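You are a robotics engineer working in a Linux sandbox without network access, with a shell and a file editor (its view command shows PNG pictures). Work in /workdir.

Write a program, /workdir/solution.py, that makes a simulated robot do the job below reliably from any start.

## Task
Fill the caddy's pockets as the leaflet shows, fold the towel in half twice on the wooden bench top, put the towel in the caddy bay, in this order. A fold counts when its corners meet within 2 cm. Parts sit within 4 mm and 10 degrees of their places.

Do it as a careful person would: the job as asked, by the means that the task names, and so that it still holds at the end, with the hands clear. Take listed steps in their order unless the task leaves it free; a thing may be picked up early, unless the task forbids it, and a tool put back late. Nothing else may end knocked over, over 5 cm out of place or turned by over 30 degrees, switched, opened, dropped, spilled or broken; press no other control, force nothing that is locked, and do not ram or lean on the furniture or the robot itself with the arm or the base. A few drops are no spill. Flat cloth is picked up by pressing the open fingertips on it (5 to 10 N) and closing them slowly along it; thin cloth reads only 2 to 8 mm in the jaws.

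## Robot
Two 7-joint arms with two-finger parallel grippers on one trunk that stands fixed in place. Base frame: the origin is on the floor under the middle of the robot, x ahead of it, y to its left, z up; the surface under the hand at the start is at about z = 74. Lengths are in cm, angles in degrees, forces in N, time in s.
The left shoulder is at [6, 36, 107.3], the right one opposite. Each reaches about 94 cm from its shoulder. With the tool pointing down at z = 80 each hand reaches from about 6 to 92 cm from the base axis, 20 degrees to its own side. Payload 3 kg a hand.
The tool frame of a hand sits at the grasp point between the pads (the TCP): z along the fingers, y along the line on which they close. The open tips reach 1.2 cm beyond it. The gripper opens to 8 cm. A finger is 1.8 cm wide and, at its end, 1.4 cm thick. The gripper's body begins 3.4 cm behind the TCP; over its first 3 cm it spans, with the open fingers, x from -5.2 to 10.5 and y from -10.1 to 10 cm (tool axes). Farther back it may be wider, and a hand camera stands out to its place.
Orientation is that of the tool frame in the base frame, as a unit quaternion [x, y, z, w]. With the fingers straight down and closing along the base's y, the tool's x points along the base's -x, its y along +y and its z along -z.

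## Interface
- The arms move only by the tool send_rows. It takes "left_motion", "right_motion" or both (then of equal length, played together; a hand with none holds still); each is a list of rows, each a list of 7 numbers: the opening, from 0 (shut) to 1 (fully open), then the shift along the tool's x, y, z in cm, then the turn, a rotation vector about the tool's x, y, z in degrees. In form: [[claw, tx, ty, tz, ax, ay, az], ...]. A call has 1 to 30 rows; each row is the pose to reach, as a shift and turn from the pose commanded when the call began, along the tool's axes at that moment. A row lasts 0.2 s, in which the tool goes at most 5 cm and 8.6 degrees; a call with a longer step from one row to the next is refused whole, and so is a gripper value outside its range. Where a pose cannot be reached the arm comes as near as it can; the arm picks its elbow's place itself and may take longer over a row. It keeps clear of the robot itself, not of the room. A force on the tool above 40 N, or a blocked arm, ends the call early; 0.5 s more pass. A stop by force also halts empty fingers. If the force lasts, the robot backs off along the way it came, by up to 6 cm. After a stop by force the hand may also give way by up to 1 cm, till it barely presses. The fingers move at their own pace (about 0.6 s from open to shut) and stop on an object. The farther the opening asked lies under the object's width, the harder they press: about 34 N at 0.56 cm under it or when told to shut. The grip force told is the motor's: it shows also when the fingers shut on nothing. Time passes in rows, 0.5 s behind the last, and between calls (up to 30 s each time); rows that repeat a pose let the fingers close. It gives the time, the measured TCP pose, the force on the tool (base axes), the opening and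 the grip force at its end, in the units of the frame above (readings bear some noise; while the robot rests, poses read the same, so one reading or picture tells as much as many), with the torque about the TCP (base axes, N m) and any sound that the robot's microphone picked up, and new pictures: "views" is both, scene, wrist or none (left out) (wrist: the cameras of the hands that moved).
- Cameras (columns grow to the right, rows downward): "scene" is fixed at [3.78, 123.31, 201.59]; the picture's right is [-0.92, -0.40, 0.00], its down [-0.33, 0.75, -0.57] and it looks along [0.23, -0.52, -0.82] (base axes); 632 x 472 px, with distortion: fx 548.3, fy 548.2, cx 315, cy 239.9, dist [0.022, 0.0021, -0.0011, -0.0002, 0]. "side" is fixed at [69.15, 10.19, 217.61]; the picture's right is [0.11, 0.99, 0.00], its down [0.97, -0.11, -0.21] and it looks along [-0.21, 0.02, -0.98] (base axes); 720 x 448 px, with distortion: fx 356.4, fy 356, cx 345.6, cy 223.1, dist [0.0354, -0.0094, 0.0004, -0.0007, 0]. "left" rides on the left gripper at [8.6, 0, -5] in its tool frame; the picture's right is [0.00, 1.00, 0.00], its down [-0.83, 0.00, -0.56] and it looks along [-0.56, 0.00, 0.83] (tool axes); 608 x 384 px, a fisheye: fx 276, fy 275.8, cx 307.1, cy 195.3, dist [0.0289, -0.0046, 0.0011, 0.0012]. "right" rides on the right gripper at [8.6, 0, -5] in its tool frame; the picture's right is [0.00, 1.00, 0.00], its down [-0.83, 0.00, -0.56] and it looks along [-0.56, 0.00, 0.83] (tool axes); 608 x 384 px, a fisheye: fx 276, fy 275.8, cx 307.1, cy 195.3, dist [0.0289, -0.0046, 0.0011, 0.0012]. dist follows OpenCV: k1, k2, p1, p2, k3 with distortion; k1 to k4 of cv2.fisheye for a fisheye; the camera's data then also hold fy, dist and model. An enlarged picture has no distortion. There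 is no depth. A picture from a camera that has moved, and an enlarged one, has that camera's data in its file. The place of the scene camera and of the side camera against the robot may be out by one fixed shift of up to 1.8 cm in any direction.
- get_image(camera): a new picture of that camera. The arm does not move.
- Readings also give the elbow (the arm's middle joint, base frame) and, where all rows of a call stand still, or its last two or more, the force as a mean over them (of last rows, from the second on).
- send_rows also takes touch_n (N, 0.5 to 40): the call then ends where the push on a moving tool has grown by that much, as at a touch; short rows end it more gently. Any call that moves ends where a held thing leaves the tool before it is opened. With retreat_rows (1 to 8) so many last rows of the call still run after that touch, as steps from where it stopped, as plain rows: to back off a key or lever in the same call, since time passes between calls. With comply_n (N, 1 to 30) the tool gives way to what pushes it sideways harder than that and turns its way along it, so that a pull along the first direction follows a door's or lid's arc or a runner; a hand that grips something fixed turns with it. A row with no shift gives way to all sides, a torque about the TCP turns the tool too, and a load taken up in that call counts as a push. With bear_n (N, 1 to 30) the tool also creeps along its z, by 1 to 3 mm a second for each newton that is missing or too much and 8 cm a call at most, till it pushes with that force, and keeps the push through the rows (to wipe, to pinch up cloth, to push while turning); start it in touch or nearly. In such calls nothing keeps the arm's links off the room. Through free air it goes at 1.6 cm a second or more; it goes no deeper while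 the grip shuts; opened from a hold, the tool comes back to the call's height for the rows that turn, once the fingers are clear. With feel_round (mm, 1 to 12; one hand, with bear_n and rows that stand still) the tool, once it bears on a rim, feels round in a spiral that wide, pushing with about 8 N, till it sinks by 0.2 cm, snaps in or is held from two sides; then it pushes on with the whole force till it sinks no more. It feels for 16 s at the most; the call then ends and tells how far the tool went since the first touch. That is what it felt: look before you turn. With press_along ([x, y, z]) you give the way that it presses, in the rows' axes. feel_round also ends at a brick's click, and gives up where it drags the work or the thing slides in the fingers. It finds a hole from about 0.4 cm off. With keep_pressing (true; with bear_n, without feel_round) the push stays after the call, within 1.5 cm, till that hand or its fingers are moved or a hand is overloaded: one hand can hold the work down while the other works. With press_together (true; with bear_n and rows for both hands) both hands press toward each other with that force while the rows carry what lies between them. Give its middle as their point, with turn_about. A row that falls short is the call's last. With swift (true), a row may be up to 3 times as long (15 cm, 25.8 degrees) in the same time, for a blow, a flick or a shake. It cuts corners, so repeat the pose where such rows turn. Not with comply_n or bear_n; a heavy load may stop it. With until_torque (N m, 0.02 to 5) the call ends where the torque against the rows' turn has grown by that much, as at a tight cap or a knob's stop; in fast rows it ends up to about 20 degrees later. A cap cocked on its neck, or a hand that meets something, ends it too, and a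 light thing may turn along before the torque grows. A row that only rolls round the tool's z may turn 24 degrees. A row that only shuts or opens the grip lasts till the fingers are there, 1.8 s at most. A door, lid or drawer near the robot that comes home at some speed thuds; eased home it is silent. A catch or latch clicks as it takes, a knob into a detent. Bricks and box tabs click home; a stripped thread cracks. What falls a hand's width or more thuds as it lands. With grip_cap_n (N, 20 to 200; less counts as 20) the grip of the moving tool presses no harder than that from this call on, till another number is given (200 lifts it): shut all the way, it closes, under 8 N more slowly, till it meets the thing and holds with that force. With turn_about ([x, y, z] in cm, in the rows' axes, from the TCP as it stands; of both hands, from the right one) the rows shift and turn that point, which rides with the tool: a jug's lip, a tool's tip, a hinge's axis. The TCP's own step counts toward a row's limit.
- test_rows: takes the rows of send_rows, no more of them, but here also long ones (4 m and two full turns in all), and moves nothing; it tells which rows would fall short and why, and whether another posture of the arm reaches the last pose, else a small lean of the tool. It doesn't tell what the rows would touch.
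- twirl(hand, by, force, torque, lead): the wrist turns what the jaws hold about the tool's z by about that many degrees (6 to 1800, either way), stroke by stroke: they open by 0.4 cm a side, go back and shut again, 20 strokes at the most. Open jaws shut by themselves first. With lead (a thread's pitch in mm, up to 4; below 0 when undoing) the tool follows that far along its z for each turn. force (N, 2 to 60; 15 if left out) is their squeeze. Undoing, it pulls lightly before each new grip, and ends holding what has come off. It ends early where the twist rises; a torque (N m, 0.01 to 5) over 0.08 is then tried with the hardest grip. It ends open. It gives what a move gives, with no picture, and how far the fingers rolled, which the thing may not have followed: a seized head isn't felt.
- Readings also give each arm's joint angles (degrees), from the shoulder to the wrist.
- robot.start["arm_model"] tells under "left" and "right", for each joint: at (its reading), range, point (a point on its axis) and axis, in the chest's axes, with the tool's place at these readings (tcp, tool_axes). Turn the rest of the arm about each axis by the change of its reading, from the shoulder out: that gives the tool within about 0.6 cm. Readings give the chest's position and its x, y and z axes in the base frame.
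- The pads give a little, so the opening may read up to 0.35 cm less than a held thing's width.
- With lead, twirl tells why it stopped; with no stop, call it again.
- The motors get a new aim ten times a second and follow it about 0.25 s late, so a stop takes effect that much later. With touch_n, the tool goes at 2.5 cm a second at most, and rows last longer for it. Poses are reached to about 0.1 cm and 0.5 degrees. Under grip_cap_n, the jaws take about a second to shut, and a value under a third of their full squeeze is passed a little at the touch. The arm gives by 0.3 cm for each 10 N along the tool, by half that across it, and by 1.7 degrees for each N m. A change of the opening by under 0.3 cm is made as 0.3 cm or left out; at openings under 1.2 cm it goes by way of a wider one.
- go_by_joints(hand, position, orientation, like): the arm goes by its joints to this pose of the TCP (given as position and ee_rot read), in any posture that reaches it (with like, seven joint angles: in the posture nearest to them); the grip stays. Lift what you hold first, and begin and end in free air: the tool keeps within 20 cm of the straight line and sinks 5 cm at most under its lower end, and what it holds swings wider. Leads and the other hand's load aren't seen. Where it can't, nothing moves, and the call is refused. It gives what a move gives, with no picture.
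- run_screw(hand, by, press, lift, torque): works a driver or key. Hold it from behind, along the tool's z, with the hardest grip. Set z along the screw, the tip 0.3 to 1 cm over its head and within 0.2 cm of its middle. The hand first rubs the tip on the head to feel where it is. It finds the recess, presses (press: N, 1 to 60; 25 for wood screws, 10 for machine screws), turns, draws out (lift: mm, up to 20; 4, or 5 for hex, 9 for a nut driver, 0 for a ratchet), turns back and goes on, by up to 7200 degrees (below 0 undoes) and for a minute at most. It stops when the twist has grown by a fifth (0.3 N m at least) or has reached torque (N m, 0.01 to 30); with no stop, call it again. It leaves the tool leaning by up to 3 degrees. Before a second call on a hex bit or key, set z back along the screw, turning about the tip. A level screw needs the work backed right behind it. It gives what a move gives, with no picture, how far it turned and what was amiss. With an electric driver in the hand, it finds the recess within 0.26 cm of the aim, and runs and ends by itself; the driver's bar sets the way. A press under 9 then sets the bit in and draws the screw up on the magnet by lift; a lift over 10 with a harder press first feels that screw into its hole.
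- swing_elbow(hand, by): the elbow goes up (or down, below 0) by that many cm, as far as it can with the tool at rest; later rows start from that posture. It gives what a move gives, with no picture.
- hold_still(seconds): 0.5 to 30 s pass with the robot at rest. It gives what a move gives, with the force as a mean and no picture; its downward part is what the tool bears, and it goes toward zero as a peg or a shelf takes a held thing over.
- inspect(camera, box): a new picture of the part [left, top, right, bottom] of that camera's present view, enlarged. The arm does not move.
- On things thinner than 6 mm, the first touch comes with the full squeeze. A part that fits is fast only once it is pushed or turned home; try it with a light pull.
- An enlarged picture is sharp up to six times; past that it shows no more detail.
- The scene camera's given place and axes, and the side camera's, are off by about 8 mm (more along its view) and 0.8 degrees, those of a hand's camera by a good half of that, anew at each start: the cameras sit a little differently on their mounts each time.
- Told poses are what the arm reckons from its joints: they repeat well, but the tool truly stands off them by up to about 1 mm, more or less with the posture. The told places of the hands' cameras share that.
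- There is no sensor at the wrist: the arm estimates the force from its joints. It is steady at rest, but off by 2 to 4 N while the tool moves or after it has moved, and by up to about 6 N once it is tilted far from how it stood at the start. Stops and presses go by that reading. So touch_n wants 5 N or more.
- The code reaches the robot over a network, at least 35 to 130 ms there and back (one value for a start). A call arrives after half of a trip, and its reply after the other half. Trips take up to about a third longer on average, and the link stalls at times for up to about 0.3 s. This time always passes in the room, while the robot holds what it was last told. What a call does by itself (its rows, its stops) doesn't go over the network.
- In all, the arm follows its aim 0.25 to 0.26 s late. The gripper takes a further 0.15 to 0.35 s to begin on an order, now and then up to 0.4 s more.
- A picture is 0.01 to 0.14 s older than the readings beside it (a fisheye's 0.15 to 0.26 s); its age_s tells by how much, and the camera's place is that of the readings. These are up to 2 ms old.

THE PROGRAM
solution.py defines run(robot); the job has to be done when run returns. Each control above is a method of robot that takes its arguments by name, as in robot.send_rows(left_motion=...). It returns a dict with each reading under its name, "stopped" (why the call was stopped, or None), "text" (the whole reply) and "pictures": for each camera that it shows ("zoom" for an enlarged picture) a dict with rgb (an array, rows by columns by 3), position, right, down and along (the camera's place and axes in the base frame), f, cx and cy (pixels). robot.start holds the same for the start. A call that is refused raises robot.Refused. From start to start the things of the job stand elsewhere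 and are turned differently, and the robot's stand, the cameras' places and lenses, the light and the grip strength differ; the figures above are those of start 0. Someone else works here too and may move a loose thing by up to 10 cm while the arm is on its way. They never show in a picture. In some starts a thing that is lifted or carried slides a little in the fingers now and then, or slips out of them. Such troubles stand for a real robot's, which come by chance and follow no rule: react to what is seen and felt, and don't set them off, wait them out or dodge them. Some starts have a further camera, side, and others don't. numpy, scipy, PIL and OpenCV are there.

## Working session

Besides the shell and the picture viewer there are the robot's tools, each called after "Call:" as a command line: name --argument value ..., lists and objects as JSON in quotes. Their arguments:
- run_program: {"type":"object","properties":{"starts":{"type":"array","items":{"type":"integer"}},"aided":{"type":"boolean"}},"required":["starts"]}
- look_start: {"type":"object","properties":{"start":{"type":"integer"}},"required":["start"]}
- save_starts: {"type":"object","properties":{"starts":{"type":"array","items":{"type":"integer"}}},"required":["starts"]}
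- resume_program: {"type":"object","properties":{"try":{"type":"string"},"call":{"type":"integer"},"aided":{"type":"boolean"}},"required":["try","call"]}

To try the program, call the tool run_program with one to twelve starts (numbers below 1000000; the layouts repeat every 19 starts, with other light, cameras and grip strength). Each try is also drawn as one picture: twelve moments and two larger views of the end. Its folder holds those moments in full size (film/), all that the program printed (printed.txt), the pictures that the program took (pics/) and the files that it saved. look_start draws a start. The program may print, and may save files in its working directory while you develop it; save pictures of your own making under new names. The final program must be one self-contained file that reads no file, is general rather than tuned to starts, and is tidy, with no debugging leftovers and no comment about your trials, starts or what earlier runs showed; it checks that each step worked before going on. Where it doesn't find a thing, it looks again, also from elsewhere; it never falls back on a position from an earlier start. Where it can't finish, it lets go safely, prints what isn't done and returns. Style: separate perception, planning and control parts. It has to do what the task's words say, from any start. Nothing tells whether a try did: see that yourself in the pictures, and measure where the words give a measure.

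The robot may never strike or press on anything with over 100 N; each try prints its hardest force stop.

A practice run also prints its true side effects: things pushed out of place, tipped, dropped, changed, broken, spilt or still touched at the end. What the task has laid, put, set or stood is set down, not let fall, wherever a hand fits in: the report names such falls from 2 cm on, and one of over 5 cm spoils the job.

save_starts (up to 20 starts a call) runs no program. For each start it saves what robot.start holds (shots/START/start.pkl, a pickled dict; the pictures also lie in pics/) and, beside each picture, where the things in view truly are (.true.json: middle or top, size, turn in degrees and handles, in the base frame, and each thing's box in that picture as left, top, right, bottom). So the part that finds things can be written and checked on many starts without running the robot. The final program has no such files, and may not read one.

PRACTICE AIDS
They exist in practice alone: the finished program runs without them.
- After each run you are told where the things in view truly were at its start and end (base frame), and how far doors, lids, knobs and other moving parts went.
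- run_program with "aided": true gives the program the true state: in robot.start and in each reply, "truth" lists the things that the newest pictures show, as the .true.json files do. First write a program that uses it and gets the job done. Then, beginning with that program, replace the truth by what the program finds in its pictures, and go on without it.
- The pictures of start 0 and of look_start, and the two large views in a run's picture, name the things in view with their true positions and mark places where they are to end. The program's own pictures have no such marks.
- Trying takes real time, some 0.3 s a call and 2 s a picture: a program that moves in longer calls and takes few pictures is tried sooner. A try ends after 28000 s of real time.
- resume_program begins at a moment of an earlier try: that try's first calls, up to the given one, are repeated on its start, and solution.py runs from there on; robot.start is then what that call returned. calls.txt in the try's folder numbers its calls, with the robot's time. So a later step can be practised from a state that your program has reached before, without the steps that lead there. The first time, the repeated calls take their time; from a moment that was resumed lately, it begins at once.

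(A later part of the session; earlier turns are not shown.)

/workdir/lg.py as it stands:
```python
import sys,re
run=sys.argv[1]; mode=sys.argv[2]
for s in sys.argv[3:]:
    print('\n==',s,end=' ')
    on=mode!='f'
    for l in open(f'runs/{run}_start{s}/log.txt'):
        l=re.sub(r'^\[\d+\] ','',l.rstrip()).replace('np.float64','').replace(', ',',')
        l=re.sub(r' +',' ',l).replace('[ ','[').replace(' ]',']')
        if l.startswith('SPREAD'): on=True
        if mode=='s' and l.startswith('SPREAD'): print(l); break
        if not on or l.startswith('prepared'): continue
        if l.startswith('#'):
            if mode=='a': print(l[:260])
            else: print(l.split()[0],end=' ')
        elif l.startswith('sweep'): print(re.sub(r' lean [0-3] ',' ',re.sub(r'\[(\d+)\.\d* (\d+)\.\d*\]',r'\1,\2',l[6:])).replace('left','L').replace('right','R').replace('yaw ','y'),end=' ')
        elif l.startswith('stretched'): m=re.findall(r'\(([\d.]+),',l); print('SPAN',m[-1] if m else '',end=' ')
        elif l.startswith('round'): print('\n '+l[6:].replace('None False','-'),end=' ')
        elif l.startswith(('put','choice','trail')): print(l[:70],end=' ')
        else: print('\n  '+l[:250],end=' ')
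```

```bash
cd /workdir; python lg.py 094 f 57 58 63 64 65 66 69 70 71 73 74 75 2>&1 | cut -c1-220 | head -200
```

```text
== 57 
== 58 
== 63 
  SPREAD 133.3 taut False L 49,62 y-86 w0.45 R 51,26 y94 w0.39 #10 
  @ sheet [43.03 45.3] h90 size [39.03 14.13] notch [0.91 0.1 0.74 0.19] area 541 | pairs 0.6 0.8 max 39.7 [37.1,25.7] [[0.0,0.0,0.1],[-0.5,-0.3,0.3],[-0.6,39.4,0.3],[0.1,39.0,0.1]] L 50,45 y-0 w0.42 
  clamped 0.42 #11 
  @ sheet [45.35 55.86] h1 size [19.88 13.75] notch [0.26 0.23 0.36 0.83] area 271 | pairs 0.5 1.0 max 1.0 [35.4,61.9] [[0.0,0.0,0.6],[-0.3,0.4,0.8],[0.3,0.6,0.1],[-0.2,-0.2,0.5]] 
  caddy [0. -0.29 0.] 0.9 #12 
  @ sheet [37.56 57.87] h-0 size [19.67 13.81] notch [0.15 0.55 0.3 0.54] area 269 | pairs 0.6 1.3 max 1.5 [28.2,64.0] [[0.0,0.0,-0.6],[-0.3,0.4,-0.3],[0.8,0.7,-1.2],[-0.1,-0.2,-0.8]] 
  jut 2.96 30.48 #13 
  @ sheet [38.21 57.37] h-0 size [20.31 13.97] notch [0.39 0.28 0.68 0.59] area 282 | pairs 0.6 1.1 max 1.1 [28.8,63.5] [[0.0,0.0,0.4],[-0.3,0.5,0.6],[0.4,0.7,-0.2],[-0.2,-0.1,0.3]] 
  jut 1.99 30.48 
  scooped 0.56 [66.3,-31.9,-131.1,157.0,85.4,23.9,-71.2] #14 
  @ sheet [49.2 13.79] h0 size [19.64 13.9] notch [0.31 0.22 0.33 0.48] area 273 | pairs 0.3 1.1 max 1.3 [58.9,7.4] [[0.0,0.0,1.4],[0.1,-0.2,1.6],[-0.6,-0.9,0.7],[-0.1,-0.1,1.3]] 
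  caddy [-0.11 0.13 0.] 0.88 
  CYCLE END 343.0 #15 
 349.4 - L 43,17 y-90 w0.0 #16 
 373.5 - L 47,16 y-90 w0.0 #17 
 398.0 - L 51,16 y-90 w0.0 #18 
 425.3 - L 52,15 y-90 w0.0 #19 
 447.2 - L 54,16 y-90 w0.22 #20 put down left #21 
 494.6 - #22 L 44,57 y-110 w0.53 #23 #24 #25 #26 put down left #27 
 546.8 - #28 L 38,40 y-62 w0.28 #29 #30 #31 #32 R 39,28 y23 w0.31 SPAN 32.6 #33 choice [] #34 
 620.1 - #35 L 48,28 y-60 w0.28 #36 #37 R 32,28 y157 w0.22 SPAN 38.6 
  STUCK time cap 
== 64 
  SPREAD 400.1 taut True L 49,63 y-91 w0.25 R 48,26 y89 w0.26 SPAN 37.3 #29 
  @ sheet [42.97 45.02] h90 size [39.6 13.88] notch [1.21 0.21 0.79 0.09] area 540 | pairs 0.4 1.0 max 38.9 [36.7,64.7] [[0.0,0.0,0.3],[-0.2,-0.3,0.4],[0.6,-38.9,2.1],[0.4,-38.6,1.2]] L 49,45 y0 w0.52 
  clamped 0.42 #30 
  @ sheet [45.63 55.23] h3 size [19.93 13.62] notch [0.48 0.23 0.45 0.57] area 271 | pairs 0.6 0.7 max 2.2 [35.8,61.3] [[0.0,0.0,0.3],[0.4,0.5,0.2],[0.0,-0.3,2.2],[0.1,-0.3,1.5]] 
  caddy [-0.04 -0.22 0.] 0.92 #31 
  @ sheet [37.19 57.7] h-1 size [20.17 14.22] notch [0.15 1.12 0.57 0.66] area 279 | pairs 0.5 0.7 max 2.0 [28.3,64.2] [[0.0,0.0,-0.9],[0.4,0.3,-0.8],[-0.5,0.0,1.0],[-0.5,-0.4,0.4]] 
  jut 2.98 30.33 #32 
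  @ sheet [38.02 57.41] h-0 size [20.37 14.02] notch [0.32 0.47 0.45 0.68] area 284 | pairs 0.6 0.8 max 2.3 [28.8,63.9] [[0.0,0.0,-0.1],[0.5,0.4,-0.1],[0.0,-0.3,2.0],[-0.1,-0.4,1.2]] 
  jut 2.05 30.32 
  scooped 0.56 [-1.6,33.8,-52.0,158.4,105.3,72.3,-66.5] #33 
  @ sheet [48.8 13.3] h0 size [19.6 13.8] notch [0.36 0.35 0.09 0.43] area 276 | pairs 0.6 0.7 max 2.5 [58.2,6.4] [[0.0,0.0,1.1],[-0.4,-0.3,0.8],[-0.1,1.1,2.8],[0.1,0.9,2.2]] 
  caddy [-0.01 0.18 0.] 0.92 
  CYCLE END 604.2 
== 65 
== 66 
== 69 
  SPREAD 262.5 taut False L 49,62 y-86 w0.25 R 51,26 y94 w0.27 #18 
  @ sheet [42.79 45.29] h91 size [39.19 14.08] notch [1.3 1. 0.77 0.32] area 533 | pairs 1.0 0.4 max 39.6 [37.2,25.4] [[0.0,0.0,0.1],[0.5,0.8,0.3],[-1.0,39.6,0.2],[-0.7,39.3,0.1]] L 49,45 y1 w0.44 
  clamped 0.44 #19 
  @ sheet [45.26 56.16] h4 size [19.86 13.54] notch [0.57 0.52 0.41 0.53] area 269 | pairs 1.0 1.0 max 1.0 [34.8,61.9] [[0.0,0.0,0.6],[1.0,-0.2,0.8],[0.8,0.3,0.5],[0.3,-0.6,0.4]] 
  caddy [-0.11 -0.24 0.] 0.87 #20 
  @ sheet [37.59 57.7] h0 size [20.02 13.8] notch [0.95 1.16 0.45 0.63] area 275 | pairs 1.3 1.0 max 1.3 [28.1,64.2] [[0.0,0.0,-0.6],[0.7,-0.3,0.5],[0.6,0.2,-0.4],[0.1,-0.7,-0.6]] 
  jut 2.71 30.45 
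  scooped 0.67 [-2.1,33.5,-51.7,157.9,104.9,71.6,-65.9] #21 
  @ sheet [49.62 13.84] h-1 size [20.12 13.71] notch [0.56 0.37 0.84 0.63] area 272 | pairs 1.5 1.3 max 1.5 [59.5,7.1] [[0.0,0.0,1.4],[-1.5,0.3,1.5],[-1.2,-0.4,1.2],[-0.1,0.3,1.2]] 
  caddy [-0.03 0.15 0.] 0.86 
  CYCLE END 432.8 #22 
 439.2 - L 43,16 y-90 w0.53 #23 put down left #24 
 490.9 - #25 L 39,50 y-86 w0.61 #26 #27 #28 #29 put down left #30 
 542.7 - #31 L 49,61 y-149 w0.32 #32 #33 #34 #35 put down left #36 
 594.5 - #37 L 46,61 y-138 w0.51 #38 #39 #40 R 40,26 y130 w0.82 SPAN 38.0 
  STUCK time cap 
== 70 
  SPREAD 286.0 taut True L 49,64 y-92 w0.25 R 48,29 y88 w0.25 SPAN 36.9 #23 
  @ sheet [43.11 45.91] h90 size [39.37 13.77] notch [0.86 0.27 0.77 0.13] area 531 | pairs 0.1 0.8 max 39.4 [36.6,26.2] [[0.0,0.0,0.2],[0.0,-0.1,0.1],[0.5,39.3,0.1],[0.0,38.7,0.1]] L 49,45 y-0 w0.45 
  clamped 0.4 #24 
  @ sheet [45.84 55.81] h5 size [19.81 13.84] notch [0.56 0.29 0.72 0.56] area 273 | pairs 1.1 0.7 max 1.1 [35.9,61.9] [[0.0,0.0,0.8],[-0.5,-1.0,0.8],[-0.1,-1.0,0.6],[0.0,-0.5,0.1]] 
  caddy [-0.28 -0.09 0.] 0.83 #25 
  @ sheet [37.64 57.49] h-2 size [19.7 14.09] notch [0.8 0.39 0.4 0.79] area 272 | pairs 1.2 0.8 max 1.2 [28.4,64.7] [[0.0,0.0,-0.1],[-0.6,-1.0,-0.3],[-0.1,-1.0,-0.3],[0.3,-0.6,-0.8]] 
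  jut 2.88 30.55 
  scooped 0.45 [-9.2,29.4,-46.0,157.7,103.1,67.2,-67.7] #26 
  @ sheet [49.37 14.07] h-1 size [19.63 13.84] notch [0.37 0.24 0.58 0.68] area 273 | pairs 1.1 1.0 max 1.4 [58.7,6.9] [[0.0,0.0,1.3],[0.7,0.9,1.4],[0.4,0.7,1.3],[-0.1,0.0,0.7]] 
  caddy [-0.05 0.02 0.] 0.85 
  CYCLE END 466.2 #27 
 472.5 - L 43,18 y-90 w0.4 #28 put down left #29 
 521.2 - #30 L 42,42 y-20 w0.35 #31 #32 #33 R 34,30 y117 w0.2 SPAN 31.4 #34 choice [] #35 
 596.0 - #36 L 61,28 y-128 w0.23 #37 #38 #39 R 32,27 y138 w0.4 SPAN 33.3 
  STUCK time cap 
== 71 
  SPREAD 117.3 taut True L 52,51 y-89 w0.24 R 52,15 y91 w0.0 #6 
  @ sheet [48.12 33.27] h93 size [38.81 21.93] notch [0.88 1.61 0.27 0.45] area 832 | pairs 14.7 18.4 max 41.8 [52.9,14.4] [[0.0,0.0,0.5],[-14.7,-1.0,0.2],[-16.9,37.9,0.1],[1.5,37.5,0.3]] #7 
 151.4 ((36.3,52.0 a90 s21/38),(38.5,13.7 a95 s38/20)) True 
  SPREAD 151.4 taut False L 49,51 y-87 w0.24 R 51,15 y93 w0.0 #8 
  @ sheet [46.09 33.24] h94 size [38.81 22.06] notch [0.96 1.83 0.25 0.61] area 830 | pairs 14.9 18.7 max 41.5 [50.9,14.3] [[0.0,0.0,0.4],[-14.9,-0.7,0.2],[-17.5,37.6,0.1],[1.2,37.6,0.3]] #9 
 187.6 ((33.7,51.9 a89 s21/38),(36.2,14.1 a92 s38/20)) False #10 R 35,14 y109 w0.27 #11 L 33,51 y-131 w0.22 SPAN 36.5 #12 
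 238.3 ((35.1,53.0 a111 s6/38),(35.8,14.4 a91 s38/26)) False #13 R 35,14 y119 w0.27 #14 L 35,52 y-130 w0.24 SPAN 35.7 #15 
 288.5 ((38.8,54.0 a92 s21/39),(39.2,14.6 a91 s39/21)) True 
  SPREAD 288.5 taut True L 51,52 y-89 w0.24 R 52,16 y91 w0.24 SPAN 37.7 #16 
  @ sheet [43.55 36.4] h89 size [39.22 13.66] notch [0.95 0.15 0.72 0.15] area 531 | pairs 0.6 0.6 max 38.9 [37.3,16.8] [[0.0,0.0,0.1],[-0.5,0.3,0.1],[0.0,38.9,0.4],[0.4,38.5,0.1]] L 50,36 y-1 w0.49 
  clamped 0.41 #17 
  @ sheet [45.85 45.7] h2 size [19.7 13.46] notch [0.69 0.43 0.39 0.51] area 265 | pairs 0.5 1.4 max 1.4 [35.7,51.5] [[0.0,0.0,0.8],[0.3,0.4,0.7],[0.6,0.4,0.5],[0.1,-0.8,0.9]] 
  caddy [-0.03 0.04 0.] 0.77 #18 
  @ sheet [37.47 47.9] h1 size [19.94 13.62] notch [0.59 0.39 0.45 0.7] area 269 | pairs 0.8 1.6 max 1.6 [27.7,53.7] [[0.0,0.0,-0.8],[0.1,0.6,-0.3],[0.7,0.7,-0.8],[-0.1,-0.7,-0.5]] 
  jut 2.76 30.5 
  scooped 0.57 [-16.3,19.2,-27.6,168.6,116.4,57.7,-76.9] #19 
  @ sheet [49.78 4.05] h2 size [19.79 13.61] notch [0.66 0.09 0.73 0.99] area 266 | pairs 0.6 2.1 max 2.1 [59.8,-1.6] [[0.0,0.0,1.3],[-0.3,-0.5,1.4],[-0.9,-1.1,1.3],[0.0,0.8,1.6]] 
  caddy [0. -0.07 0.] 0.77 
  CYCLE END 473.0 #20 
 479.2 - L 43,7 y-90 w0.0 #21 
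 500.1 - L 49,6 y-90 w0.0 #22 
 522.4 - L 50,6 y-90 w0.0 #23 
 546.0 - L 52,6 y-90 w0.24 #24 put down left #25 
 595.7 - L 44,46 y-90 w0.24 #26 put down left #27 
 643.3 - #28 
   651.1 stopped in row 7 (left hand): the force on the tool passed its limit at 40 N (the readings are from after the l [42.19 38.06 75.3] F[1.1 0.2 4.4] w3.13 [[2.44,0.05]] L 40,36 y-49 w0.24 #29 #30 #31 #32 #33 #34 #3
  STUCK time cap 
== 73 
  SPREAD 124.6 taut True L 50,63 y-85 w0.23 R 53,27 y95 w0.23 SPAN 37.1 #8 
  @ sheet [43.07 45.65] h90 size [39.16 13.66] notch [0.7 0.08 0.45 0.09] area 530 | pairs 0.8 1.5 max 39.5 [36.6,25.9] [[0.0,0.0,0.1],[-0.1,0.2,0.9],[0.1,39.5,1.7],[0.9,38.4,1.1]] L 49,45 y-0 w0.31 
  clamped 0.43 #9 
  @ sheet [45.05 55.38] h2 size [19.71 13.59] notch [0.42 0.18 0.33 0.5] area 269 | pairs 0.7 1.2 max 1.7 [35.1,61.7] [[0.0,0.0,1.0],[0.2,0.0,1.7],[0.6,0.4,0.1],[0.1,-0.7,0.1]] 
  caddy [-0.01 -0.19 0.] 0.83 #10 
  @ sheet [37.54 57.71] h1 size [19.89 14.16] notch [0.14 0.75 0.76 0.6] area 274 | pairs 1.3 1.3 max 2.4 [28.0,64.1] [[0.0,0.0,-0.7],[-0.2,0.0,0.6],[1.0,0.4,-1.1],[0.9,-0.9,-1.3]] 
  jut 2.6 30.37 
  scooped 0.66 [-2.0,33.9,-51.7,158.4,105.9,72.3,-66.9] #11 
  @ sheet [50.16 13.77] h-3 size [19.85 13.92] notch [0.49 0.33 0.59 0.55] area 273 | pairs 0.7 1.5 max 1.7 [60.1,7.0] [[0.0,0.0,1.6],[-0.5,-0.1,2.1],[-1.1,-0.8,0.7],[-0.2,0.4,0.7]] 
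  caddy [-0.04 0.16 0.] 0.84 
  CYCLE END 296.5 #12 
 302.6 - L 44,18 y-90 w0.0 #13 
 326.4 - L 49,17 y-90 w0.27 #14 put down left #15 
 377.1 - #16 L 52,62 y-1 w0.66 #17 put down left #18 
 423.4 - #19 L 50,43 y-170 w0.51 #20 put down left #21 
 470.0 - L 44,52 y-90 w0.43 #22 #23 put down left #24 
 524.0 - #25 
   532.4 stopped in row 7 (left hand): the force on the tool passed its limit at 40 N (the readings are from after the l [41.72 42.92 75.33] F[-1.1 -0.2 3.] w3.31 [[2.13,0.37]] L 39,41 y-51 w0.43 #26 #27 #28 #29 #30 #31 
 640.5 ((34.5,62.5 a101 s26/39),(36.2,23.4 a89 s38/23)) True 
  SPREAD 640.5 taut True L 47,61 y-88 w0.27 R 49,26 y92 w0.31 SPAN 37.0 #35 
  @ sheet [43.24 44.9] h90 size [39.8 13.84] notch [1.97 1.37 0.75 0.33] area 531 | pairs 2.8 2.6 max 40.3 [39.5,24.9] [[0.0,0.0,0.1],[-1.9,1.8,1.2],[-2.5,40.2,0.1],[-1.9,38.0,1.4]] L 50,44 y0 w0.31 
  clamped 0.43 #36 
  @ sheet [45.43 54.96] h6 size [19.87 13.62] notch [0.63 0.31 0.77 0.78] area 270 | pairs 0.2 0.8 max 1.3 [35.2,60.4] [[0.0,0.0,1.2],[0.2,0.0,1.1],[0.0,0.2,0.7],[0.5,0.5,0.1]] 
  caddy [0.01 -0.01 0.] 0.86 #37 
  @ sheet [37.59 57.7] h0 size [19.72 13.8] notch [0.22 0.92 0.7 0.75] area 272 | pairs 0.2 1.7 max 2.2 [28.2,64.4] [[0.0,0.0,0.3],[0.0,-0.1,0.1],[0.0,0.1,-0.5],[1.4,0.0,-1.4]] 
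  jut 2.72 30.3 
  scooped 0.51 [-8.7,30.3,-46.9,157.8,103.0,68.3,-67.7] #38 
  @ sheet [49.55 13.79] h-1 size [19.81 13.97] notch [0.5 0.25 0.53 0.86] area 273 | pairs 0.3 1.4 max 1.9 [59.2,7.6] [[0.0,0.0,1.7],[-0.2,-0.2,1.7],[0.1,-0.4,1.1],[-1.0,-1.2,0.7]] 
  caddy [0.02 0.09 0.] 0.84 
  CYCLE END 826.8 
== 74 
== 75 
  SPREAD 369.3 taut False L 49,64 y-92 w0.23 R 48,28 y88 w0.23 #34 
  @ sheet [42.62 45.18] h90 size [39.63 14.15] notch [1.26 0.14 0.66 0.48] area 544 | pairs 1.4 0.8 max 39.9 [36.7,25.2] [[0.0,0.0,0.1],[-0.5,1.2,0.6],[-0.5,39.9,0.8],[0.0,39.3,0.5]] L 49,45 y-0 w0.34 
  clamped 0.38 #35 
  @ sheet [46.03 55.88] h4 size [20.05 13.78] notch [0.53 0.43 0.64 0.6] area 276 | pairs 1.4 1.0 max 1.7 [35.6,62.0] [[0.0,0.0,0.1],[0.9,0.2,1.1],[0.7,-0.2,0.1],[0.3,-1.1,0.1]] 
  caddy [0.02 -0.14 0.] 0.87 #36 
  @ sheet [37.67 57.43] h-1 size [19.85 14.3] notch [0.72 0.55 0.51 0.94] area 279 | pairs 1.8 1.2 max 1.9 [28.7,64.0] [[0.0,0.0,-1.5],[-0.2,0.4,0.2],[0.7,0.0,-1.4],[-0.1,-0.9,-1.2]] 
  jut 2.86 30.4 
  scooped 0.57 [-3.6,32.5,-50.4,158.1,104.8,70.6,-66.6] #37 
  @ sheet [49.4 13.5] h0 size [19.98 13.8] notch [0.36 0.3 0.61 0.89] area 276 | pairs 1.2 1.6 max 1.6 [59.3,7.2] [[0.0,0.0,0.7],[-0.8,0.1,1.6],[-1.0,-0.4,0.7],[-0.2,1.0,0.7]] 
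  caddy [-0. 0.02 0.] 0.89 
  CYCLE END 544.6 
```

```bash
cd /workdir; cat src/h_towel.py
```

```text
# ======================================================================================
# Control: looking at the towel and handling it
# ======================================================================================

class Cloth:
    """The hands' ways with the towel. Places are told from the bench's near edge and the caddy's left wall."""

    def __init__(self, arms, scene):
        self.arms, self.scene, self.sweeper = arms, scene, {}
        self.relief = self.wall = None
        self.edges = []         # the bench's edge, as each view showed it

    # ---- looking

    @property
    def edge(self):
        return np.median(self.edges)

    def view_from(self, target, yaw, slant, distance):
        self.arms.go('left', self.raised('left', 18), viewpoint('left', target, yaw, slant, distance), opening=OPEN)
        return self.arms.look('left')

    def prepare(self):
        """Calibrate the left camera on the caddy, and map what stands around the towel."""
        arms, scene, views = self.arms, self.scene, []
        arms.go('right', self.raised('right', 22), PARKING['right'])
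        for spot, *angles in (((0, 38, 0), 0, 20, 42), ((0, 6, 0), 20, 20, 38), ((0, 2, 2), -70, 35, 32),
                              ((2, 2, 2), -170, 12, 32), ((0, 45, 0), -110, 20, 40)):
            views.append(self.view_from(scene.caddy(spot), *angles))
            if len(views) == 1:
                balance_colours(views[0])
        scene.move_caddy(calibrate(views[:4], scene.caddy, scene.parts, inertia=60))
        scene.leaflet = find_leaflet(views, scene.caddy) or scene.leaflet
        map_benches(views, scene)
        towel = ndimage.binary_dilation(sum(find_towel([view], scene.caddy).mask for view in views[::4]), iterations=12)
        scene.clutter &= sample(np.float32(towel), (GROUND - BENCH_GRID[0, 0])[..., 1::-1] / CELL_CM) < 0.5
        self.note_caddy(scene.caddy)
        self.edges = find_bench_edge(views, self.wall + 5, self.wall + 45)
        if not self.edges:
            raise Stuck("the bench's edge was not found")
        LOG('prepared', np.round(self.edges, 1), scene.caddy, arms.mounts['left'].error, 'leaflet', scene.leaflet, 'wall', self.wall)  # DEV

    def note_caddy(self, pose):
        self.scene.move_caddy(pose)
        self.relief = Relief(self.scene, clutter_height=4.2)
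        self.wall = pose(np.array([(-15.3, 14.2, 0), (15.3, 14.2, 0)]))[:, 1].max()

    def check_caddy(self):
        """Look whether the caddy is still where it was."""
        view = self.view_from(self.scene.caddy((0, 2, 0)), 0, 20, 38)
        caddy, share = refit_caddy([view], self.scene.caddy, self.scene.parts)
        if share < 0.3:
            caddy, share = refit_caddy([view], spot_caddy(view) or caddy, self.scene.parts, WIDE_SEARCH)
        LOG('caddy', caddy.p - self.scene.caddy.p, round(share, 2))  # DEV
        if share >= 0.3:
            self.note_caddy(caddy)

    def see(self, hand, height=0.0):
        view = self.arms.look(hand)
        outline = find_towel([view], self.scene.caddy, height)
        SHOW(self.arms, view, outline)  # DEV
        return outline

    def survey(self, y=22, yaws=(0, -90), height=0.0):
        """The towel's outline as the left camera shows it from some sides."""
        if self.arms.reply['time_s'] > getattr(self, 'cap', 1e9): raise Stuck('time cap')  # DEV
        views = [self.view_from(self.spot(16.5, y, 0), yaw, 18, 42) for yaw in yaws]
        self.edges += find_bench_edge(views, self.wall + 5, self.wall + 45)
        outline = find_towel(views, self.scene.caddy, height)
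        SHOW(self.arms, views[0], outline)  # DEV
        return outline

    def find(self):
        """The towel's outline, wherever it lies on the bench or in the bay."""
        for y in (22, -10, 50, -35):
            outline = self.survey(y)
            if outline.area > 60:
                return outline
        raise Stuck('the towel was not found')

    # ---- handling

    def spot(self, x, y, height):
        return vec(self.edge + x, self.wall + y, TABLE + height)

    def holds(self, *hands):
        return all(self.arms.openings[hand] == 0 and 0.06 < self.arms.width(hand) < 2.0 for hand in hands)

    def moved(self, hand, shift):
        """A hand's pose after a shift, as upright as may be."""
        pose = self.arms.pose(hand)
        return cloth_pose(hand, pose.p + shift, yaw_and_lean(hand, pose)[0])

    def raised(self, hand, height):
        pose = self.arms.pose(hand)
        return self.moved(hand, Z * (TABLE + height - pose.p[2])) if pose.p[2] < TABLE + height else pose

    def lead(self, *stations, **options):
        """Lead the hands through stations, each a pose per hand. Tells whether they got there and still hold the cloth."""
        hands = stations[0]
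        return (self.arms.follow({hand: [Step(station[hand]) for station in stations] for hand in hands}, **options)
                and self.holds(*hands))

    def carry(self, hand, *poses, **options):
        return self.lead(*[{hand: pose} for pose in poses], **options)

    def stretch(self, point, span, step, most):
        """Move the left hand away from the right one, at a point, till the cloth pulls. Returns their distance, or 0."""
        slack = self.arms.force('right')
        tr = []  # DEV
        while span < most and (self.arms.force('right') - slack)[1] < 2.5:
            span += step
            if not (self.carry('left', abreast(point, span)['left']) and self.holds('right')):
                return 0.0
            tr.append((round(float(span), 1), round(float((self.arms.force('right') - slack)[1]), 1)))  # DEV
        LOG('stretched', tr[-3:], len(tr), self.arms.width('left'), self.arms.width('right'))  # DEV
        return span - 0.8 * step

    def hover(self, pinch):
        """Bring open jaws over their place, by way of a safe height."""
        above = cloth_pose(pinch.hand, pinch.point(lift=14), pinch.yaw)
        return self.arms.follow({pinch.hand: [Step(self.raised(pinch.hand, 14)), Step(above, pinch.opening)]})

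    def sweep(self, *pinches, press=7):
        """Press the finger tips down and close them along the cloth. Tells whether each hand has got it."""
        arms = self.arms
        self.sweeper.update({p.hand: np.sign(p.turn[:, 1] @ p.way) for p in pinches})
        if not (arms.follow({p.hand: [Step(p.pose(lift=5), p.opening), Step(p.pose(lift=1.4))] for p in pinches}, speed=3)
                and arms.follow({p.hand: [Step(p.pose())] for p in pinches}, speed=0.6)):
            return False
        if not arms.follow({p.hand: [Step(rows=3), Step(p.pose(closed=1), 0.0, rows=10), Step()] for p in pinches}, bear_n=press):
            arms.follow({p.hand: [Step(opening=0.0), Step(rows=2)] for p in pinches})
        LOG('sweep', *[f'{p.hand} {p.edge[:2]} yaw {p.yaw:.0f} lean {angle_between(p.turn[:, 2], -Z):.0f} w{arms.width(p.hand)}' for p in pinches])  # DEV
        return self.holds(*[p.hand for p in pinches])

    def release(self, *hands, toward=None):
        """Open the jaws with one finger standing still, and lift the hands off.

        The cloth falls flat toward the other finger: the one that swept it in, or that on a given side.
        """
        paths = {}
        for hand in hands:
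            way = unit(self.arms.pose(hand).R[:, 1] * (1, 1, 0))
            way = way * (self.sweeper.get(hand, 1) if toward is None else np.sign(way @ toward))
            way = way * (self.arms.openings[hand] == 0)
            paths[hand] = [Step(self.moved(hand, 2.5 * way), 5.0, rows=4), Step(rows=2), Step(self.moved(hand, 3 * way + 9 * Z))]
        if not self.arms.follow(paths, speed=2.2):
            self.arms.follow({hand: [Step(opening=5.0), Step(self.raised(hand, 10))] for hand in hands}, speed=2.2)

    def withdraw(self, hand):
        """Take an empty hand out of the way; where it is hemmed in, by its joints."""
        aside = cloth_pose(hand, self.spot(10, 52 if hand == 'left' else -46, 28))
        if self.arms.go(hand, self.raised(hand, 16), aside):
            return
        inward = unit((SHOULDERS[hand] - self.arms.pose(hand).p) * (1, 1, 0))
        self.arms.go(hand, self.arms.pose(hand).shifted(4 * inward + 6 * Z), self.moved(hand, 4 * inward + 16 * Z))
        if not (self.arms.go(hand, aside) or self.arms.go_by_joints(hand, aside)):
            raise Stuck(f'the {hand} arm is blocked')

    def put_down(self):
        """End with empty hands, the right one out of the way. What they still hold is trailed onto the bench."""
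        arms = self.arms
        holder = next((hand for hand in HANDS if self.holds(hand)), None)
        if holder and arms.pose(holder).p[0] < self.edge + 8:
            arms.follow({hand: [Step(self.moved(hand, 8 * X + 6 * Z))] for hand in HANDS if self.holds(hand)}, speed=3)
        other = 'left' if holder == 'right' else 'right'
        for hand in HANDS:
            if hand != holder and arms.openings[hand] == 0:
                self.release(hand)
        self.withdraw(other)
        if holder:
            LOG('put down', holder)  # DEV
            path = ((15, 10, 44), (20, 35, 4)) if holder == 'left' else ((14, 8, 40), (10, 8, 5))
            arms.go(holder, self.raised(holder, 14), *[cloth_pose(holder, self.spot(*point)) for point in path], speed=3)
            self.release(holder)
        if holder == 'right':
            self.withdraw('right')


# ======================================================================================
# The job, second step: the towel is spread out
# ======================================================================================

class Spreading:
    """Hangs the towel from two corners and draws it onto the bench, until these share a long edge."""

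    def __init__(self, cloth):
        self.cloth, self.arms, self.missed = cloth, cloth.arms, []

    def misses(self, corner):
        return sum(np.linalg.norm(corner.tip - spot) < 3 for spot in self.missed)

    def doubt(self, corner):
        """How unpromising a corner is to pinch, with the misses so far."""
        return corner.doubt + 0.8 * self.misses(corner)

    def take(self, hand, corners):
        """Pinch and lift the first of some corners that the hand can get at. Tells whether it holds."""
        cloth = self.cloth
        for corner in corners:
            step = 0.6 if self.misses(corner) % 2 else 0.2
            pinch = corner_pinch(hand, corner, cloth.relief, step)
            if pinch and cloth.hover(pinch):
                closer = cloth.see(hand).nearest(corner.tip, 2.5)
                pinch = closer and corner_pinch(hand, closer, cloth.relief, step) or pinch
                if cloth.sweep(pinch) and cloth.carry(hand, cloth.raised(hand, 7), speed=2):
                    return True
                self.missed.append(corner.tip)
                cloth.release(hand)
                return False
        return False

    def take_top_layer(self, outline):
        """Gather a ridge inside the outline with the left hand, and lift it. Tells whether it holds."""
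        cloth = self.cloth
        points = (at_height(point, cloth.scene.height_under([point]) - TABLE + 0.4) for point in outline.inner_points())
        pinches = (ridge_pinch('left', point, way, -45) for point in points for way in (X, Y))
        pinch = next((pinch for pinch in pinches if pinch.fits(cloth.relief)), None)
        if pinch and cloth.hover(pinch):
            if cloth.sweep(pinch, press=5) and cloth.carry('left', cloth.raised('left', 7), speed=2):
                return True
            cloth.release('left')
        return False

    def hand_over(self):
        """Trail the towel from the left hand, so that the right one can take a corner at its rear."""
        arms, cloth = self.arms, self.cloth
        way = turn(Z, 78) @ X
        lookout = cloth_pose('right', cloth.spot(7.5, -5, 24), pitch=-10)

        def along(distance, height):
            return cloth_pose('left', cloth.spot(8, 6, height) + distance * way, -70)

        if not (cloth.carry('left', cloth.raised('left', 14), along(12, 44), along(-15, 49), speed=3.5)
                and arms.follow({'left': [Step(rows=3), Step(along(5, 29)), Step(along(25, 10))],
                                 'right': [Step(), Step(), Step(lookout, OPEN)]}, speed=2.5)):
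            return False
        self.missed = []
        for distance in np.arange(27.5, 50, 2.5):
            outline = cloth.see('right')
            rear = outline.points[:, 1].min(initial=np.inf) - cloth.wall
            tips = [corner for corner in outline.corners if self.doubt(corner) < (2.5 if rear > 4 else 1.0)
                    and np.linalg.norm((corner.tip - arms.pose('left').p)[:2]) > 27]
            if self.take('right', sorted(tips, key=self.doubt)):
                return cloth.holds('left')
            if rear > 12 or not (arms.go('right', cloth.raised('right', 14), lookout)
                                 and cloth.carry('left', along(distance, 10), speed=1.5)):
                break
        return False

    def lay(self):
        """Stretch the towel and draw it over the bench's near edge till it lies, with both hands low on its far side."""
        arms, cloth, start = self.arms, self.cloth, self.cloth.spot(8.5, 2, 34)
        span = np.clip(np.linalg.norm(arms.pose('left').p - arms.pose('right').p) - 3, 23, 42)
        if not cloth.lead({hand: cloth.raised(hand, 12) for hand in HANDS}, abreast(start, span), speed=4):
            return False
        span = cloth.stretch(start, span, 1.2, 47)
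        if span < 28:
            return False

        def at(x, height, roll=0):
            return abreast(cloth.spot(x, max(22 - span / 2, 3.2), height), span, roll)

        end = {hand: pose.shifted(Z * max(cloth.relief.lift_needed(pose(hand_points(0))) - 0.4, 0)) for hand, pose in at(27.5, 2).items()}
        cloth.lead(at(7.5, 30), at(-1.5, 27, 12), at(-1.5, 15, 12), speed=3.5)
        return cloth.holds(*HANDS) and cloth.lead(at(11.5, 6), end, speed=2.5)

    def change_corner(self):
        """The towel lies on the slant, held by the right hand: let the left one take the corner that is a long edge away."""
        held, left = (self.arms.pose(hand).p for hand in ('right', 'left'))
        self.cloth.release('left', toward=X)
        outline = self.cloth.survey(26, yaws=(-90,))

        def cost(corner):
            return corner.doubt + abs(np.linalg.norm((corner.tip - held)[:2]) - 35.5) / 4

        partners = [corner for corner in outline.corners if cost(corner) < 2.4 and corner.tip[1] < left[1] - 9]
        LOG('choice', [(corner, round(float(cost(corner)), 1)) for corner in partners])  # DEV
        return self.take('left', sorted(partners, key=cost))

    def lay_out(self):
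        """Lay the towel out from both hands, a second time if they turn out to hold no long edge."""
        if not self.lay():
            return
        if not self.change_corner():
            self.cloth.release('right', toward=X)
        elif self.lay():
            self.cloth.release(*HANDS, toward=X)

    def run(self, lay_again=False):
        """Spread the towel out and return the pinches for its first fold."""
        cloth = self.cloth
        for count in range(1, 17):
            outline = cloth.find()
            edge = near_edge(outline) if outline.area > 0.55 * TOWEL_LONG * TOWEL_SHORT else None
            pinches = edge and edge.is_flat and not lay_again and edge.midline_pinches(cloth.relief)
            LOG('round', self.arms.reply['time_s'], edge and (edge.left, edge.right), bool(pinches))  # DEV
            if pinches:
                return pinches
            if edge and self.misses(edge.left) + self.misses(edge.right) == 0 and self.take('right', [edge.right]):
                if self.take('left', [edge.left]) and self.lay():
                    cloth.release(*HANDS, toward=X)
            else:
                corners = [] if is_folded(outline) or count % 5 == 0 else sorted(outline.corners, key=self.doubt)
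                if (self.take('left', corners) or self.take_top_layer(outline)) and self.hand_over():
                    self.lay_out()
            cloth.put_down()
            lay_again = False
        raise Stuck('the towel could not be spread out')


# ======================================================================================
# The job, last steps: the towel is folded twice and laid in the bay
# ======================================================================================

class Folding:
    """Each fold is made by lifting the towel along the fold's line and drawing it over the bench's near edge."""

    def __init__(self, cloth):
        self.cloth, self.arms = cloth, cloth.arms

    def measure(self, y, near, height):
        outline = self.cloth.survey(y, height=height)
        sheet = Sheet(outline, near) if outline.area > 100 else None
        REL(self.arms, f'{sheet} area {outline.area:.0f}')  # DEV
        return sheet

    def fold_lengthwise(self, pinches):
        """Make the first fold with both hands. Tells whether the towel was laid down."""
        arms, cloth = self.arms, self.cloth
        if not (all(cloth.hover(pinch) for pinch in pinches) and cloth.sweep(*pinches)):
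            cloth.release(*HANDS)
            return False
        span = np.linalg.norm(arms.pose('left').p - arms.pose('right').p) - 0.8
        y = 21.5 - span / 2

        def at(x, height):
            return abreast(cloth.spot(x, y, height), span)

        if not cloth.lead({hand: cloth.raised(hand, 8) for hand in HANDS}, at(10, 18), speed=3):
            return False
        span = cloth.stretch(cloth.spot(10, y, 18), span, 0.6, span + 4) if self.taut else span + 0.8
        if span:
            cloth.lead(at(-2.5, 18), at(-3, 7), speed=2.5)
        if not (span and cloth.holds(*HANDS) and cloth.lead(at(1.5, 3.5), at(13.5, 3.2), at(17.5, 2.2), speed=2)):
            return False
        cloth.release(*HANDS, toward=X)
        return True

    def fold_across(self, strip):
        """Make the second fold with the left hand. Tells whether the towel was laid down.

        A first pinch on the crease raises both layers into a tent, whose faces the jaws then clamp nearer the middle.
        """
        arms, cloth = self.arms, self.cloth
        pinch = ridge_pinch('left', strip.spot(0, 1) - 0.1 * strip.across, -strip.along, 0)
        if not (pinch.fits(cloth.relief) and cloth.hover(pinch) and cloth.sweep(pinch)
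                and cloth.carry('left', cloth.raised('left', 5.5), speed=1.0)):
            cloth.release('left')
            return False

        def astride(height):
            return cloth_pose('left', at_height(strip.middle + 2.3 * strip.across, height), pinch.yaw)

        arms.follow({'left': [Step(opening=OPEN, rows=5), Step()]})
        arms.go('left', cloth.raised('left', 7), astride(7), astride(TIP + 0.4), speed=1.2)
        arms.follow({'left': [Step(opening=0.0, rows=8), Step()]})
        LOG('clamped', arms.width('left'))  # DEV

        def over(x, height, yaw=-90, roll=0):
            return cloth_pose('left', cloth.spot(x, 31, height), yaw, roll=roll)

        if not (cloth.holds('left')
                and cloth.carry('left', cloth.raised('left', 21), over(6.5, 21, -45), over(-2.5, 21), speed=2, spin=5)
                and cloth.carry('left', over(-2.5, 13), over(7.5, 5), over(16.5, 3.3, roll=22), over(21.5, 2.4, roll=22), speed=2)):
            return False
        cloth.release('left', toward=X)
        return True

    def slide(self, packet, spine):
        """Press the open finger tips on the packet and slide it till it lies along x with its spine's middle at a point."""
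        arms = self.arms

        def on(spine, along, height):
            return cloth_pose('left', at_height(spine - 7.5 * along, TIP + height), heading(along) + 90)

        start = packet.spot(1, 0), packet.along
        if (arms.follow({'left': [Step(self.cloth.raised('left', 14)), Step(on(*start, 10), 7.0), Step(on(*start, 2))]})
                and arms.go('left', on(*start, 0.5), speed=0.6) and arms.follow({'left': [Step(rows=4)]}, bear_n=6)):
            goal = on(spine + 0.4 * unit(spine - start[0]), X, arms.pose('left').p[2] - TABLE - TIP)
            arms.follow({'left': [Step(goal), Step()]}, speed=1.0, spin=4, bear_n=6)
        arms.go('left', self.cloth.raised('left', 10), speed=2)

    def jut_out(self, packet):
        """Slide the packet till its open end juts out over the bench's near edge. Returns it as it then lies, or None."""
        cloth, length = self.cloth, packet.size[0]
        for _ in range(3):
            self.slide(packet, cloth.spot(length - OVERHANG, 34.5, 0))
            packet = self.measure(30, X, 0.5)
            LOG('jut', packet and round(cloth.edge + length - packet.spot(1, 0)[0], 2), round(cloth.edge, 2))  # DEV
            if not packet or (abs(cloth.edge + length - OVERHANG - packet.spot(1, 0)[0]) < 0.5 and abs(heading(packet.along)) < 5):
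                return packet
        return None

    def scoop(self, y):
        """Pass one finger under what juts out from the bench at y, and clamp it by its faces. Tells whether the hand holds it."""
        arms, cloth = self.arms, self.cloth

        def at(x, height, opening=OPEN, **lean):
            return scoop_pose(vec(cloth.edge + x, y, TABLE + height), opening, **lean)

        way_in = [cloth_pose('left', vec(cloth.edge + 14, y, TABLE + 18), 90), at(9.5, 14, tilt=0, pitch=25), at(1.5, 8, pitch=25), at(-3.7, 2)]
        under = arms.go('left', cloth.raised('left', 18), *way_in, opening=OPEN, speed=3, spin=6)
        under = under and arms.go('left', at(-3.7, -1.3), at(-0.6, -3.6), speed=1.2)
        if under and arms.follow({'left': [Step(at(-0.6, -2.4, 7.0), 7.0, rows=3), Step(at(-0.9, -0.5, 4.0), 4.0, rows=5), Step(),
                                           Step(at(-0.4, 0.5, 0.4), 0.0, rows=7), Step(rows=2)]}) and cloth.holds('left'):
            LOG('scooped', arms.width('left'), arms.reply['left_joint angles'])  # DEV
            hang = cloth_pose('left', vec(cloth.edge + 12, y, TABLE + 24), 90, SCOOP_PITCH)
            return cloth.carry('left', at(4, 10, 0.4, pitch=25), at(12, 22, 0.4, tilt=0, pitch=25), hang, speed=2, spin=5)
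        arms.set_jaws('left', OPEN)
        arms.go('left', *[pose for pose in way_in[::-1] if pose.p[2] > arms.pose('left').p[2]], speed=2, spin=6)
        return False

    def stow(self, packet):
        """Lift the packet by its open end and draw it over the caddy's near wall into the bay. Tells whether it was laid there."""
        cloth, caddy = self.cloth, self.cloth.scene.caddy
        packet = self.jut_out(packet)
        if not (packet and self.scoop(packet.spot(-0.8, 0)[1])):
            return False

        def over(x, height, roll=0):
            return cloth_pose('left', caddy((x, 4.5, height)), heading(caddy.R[:, 0]) - 90, SCOOP_PITCH, roll)

        if not (cloth.carry('left', over(-12, 24), over(-19, 24), speed=2.5, spin=6)
                and cloth.carry('left', over(-19, 16), over(-9, 8), over(1, 4.5, 12), over(5.5, 3.2, 12), speed=2)):
            return False
        cloth.release('left', toward=X)
        return True
```

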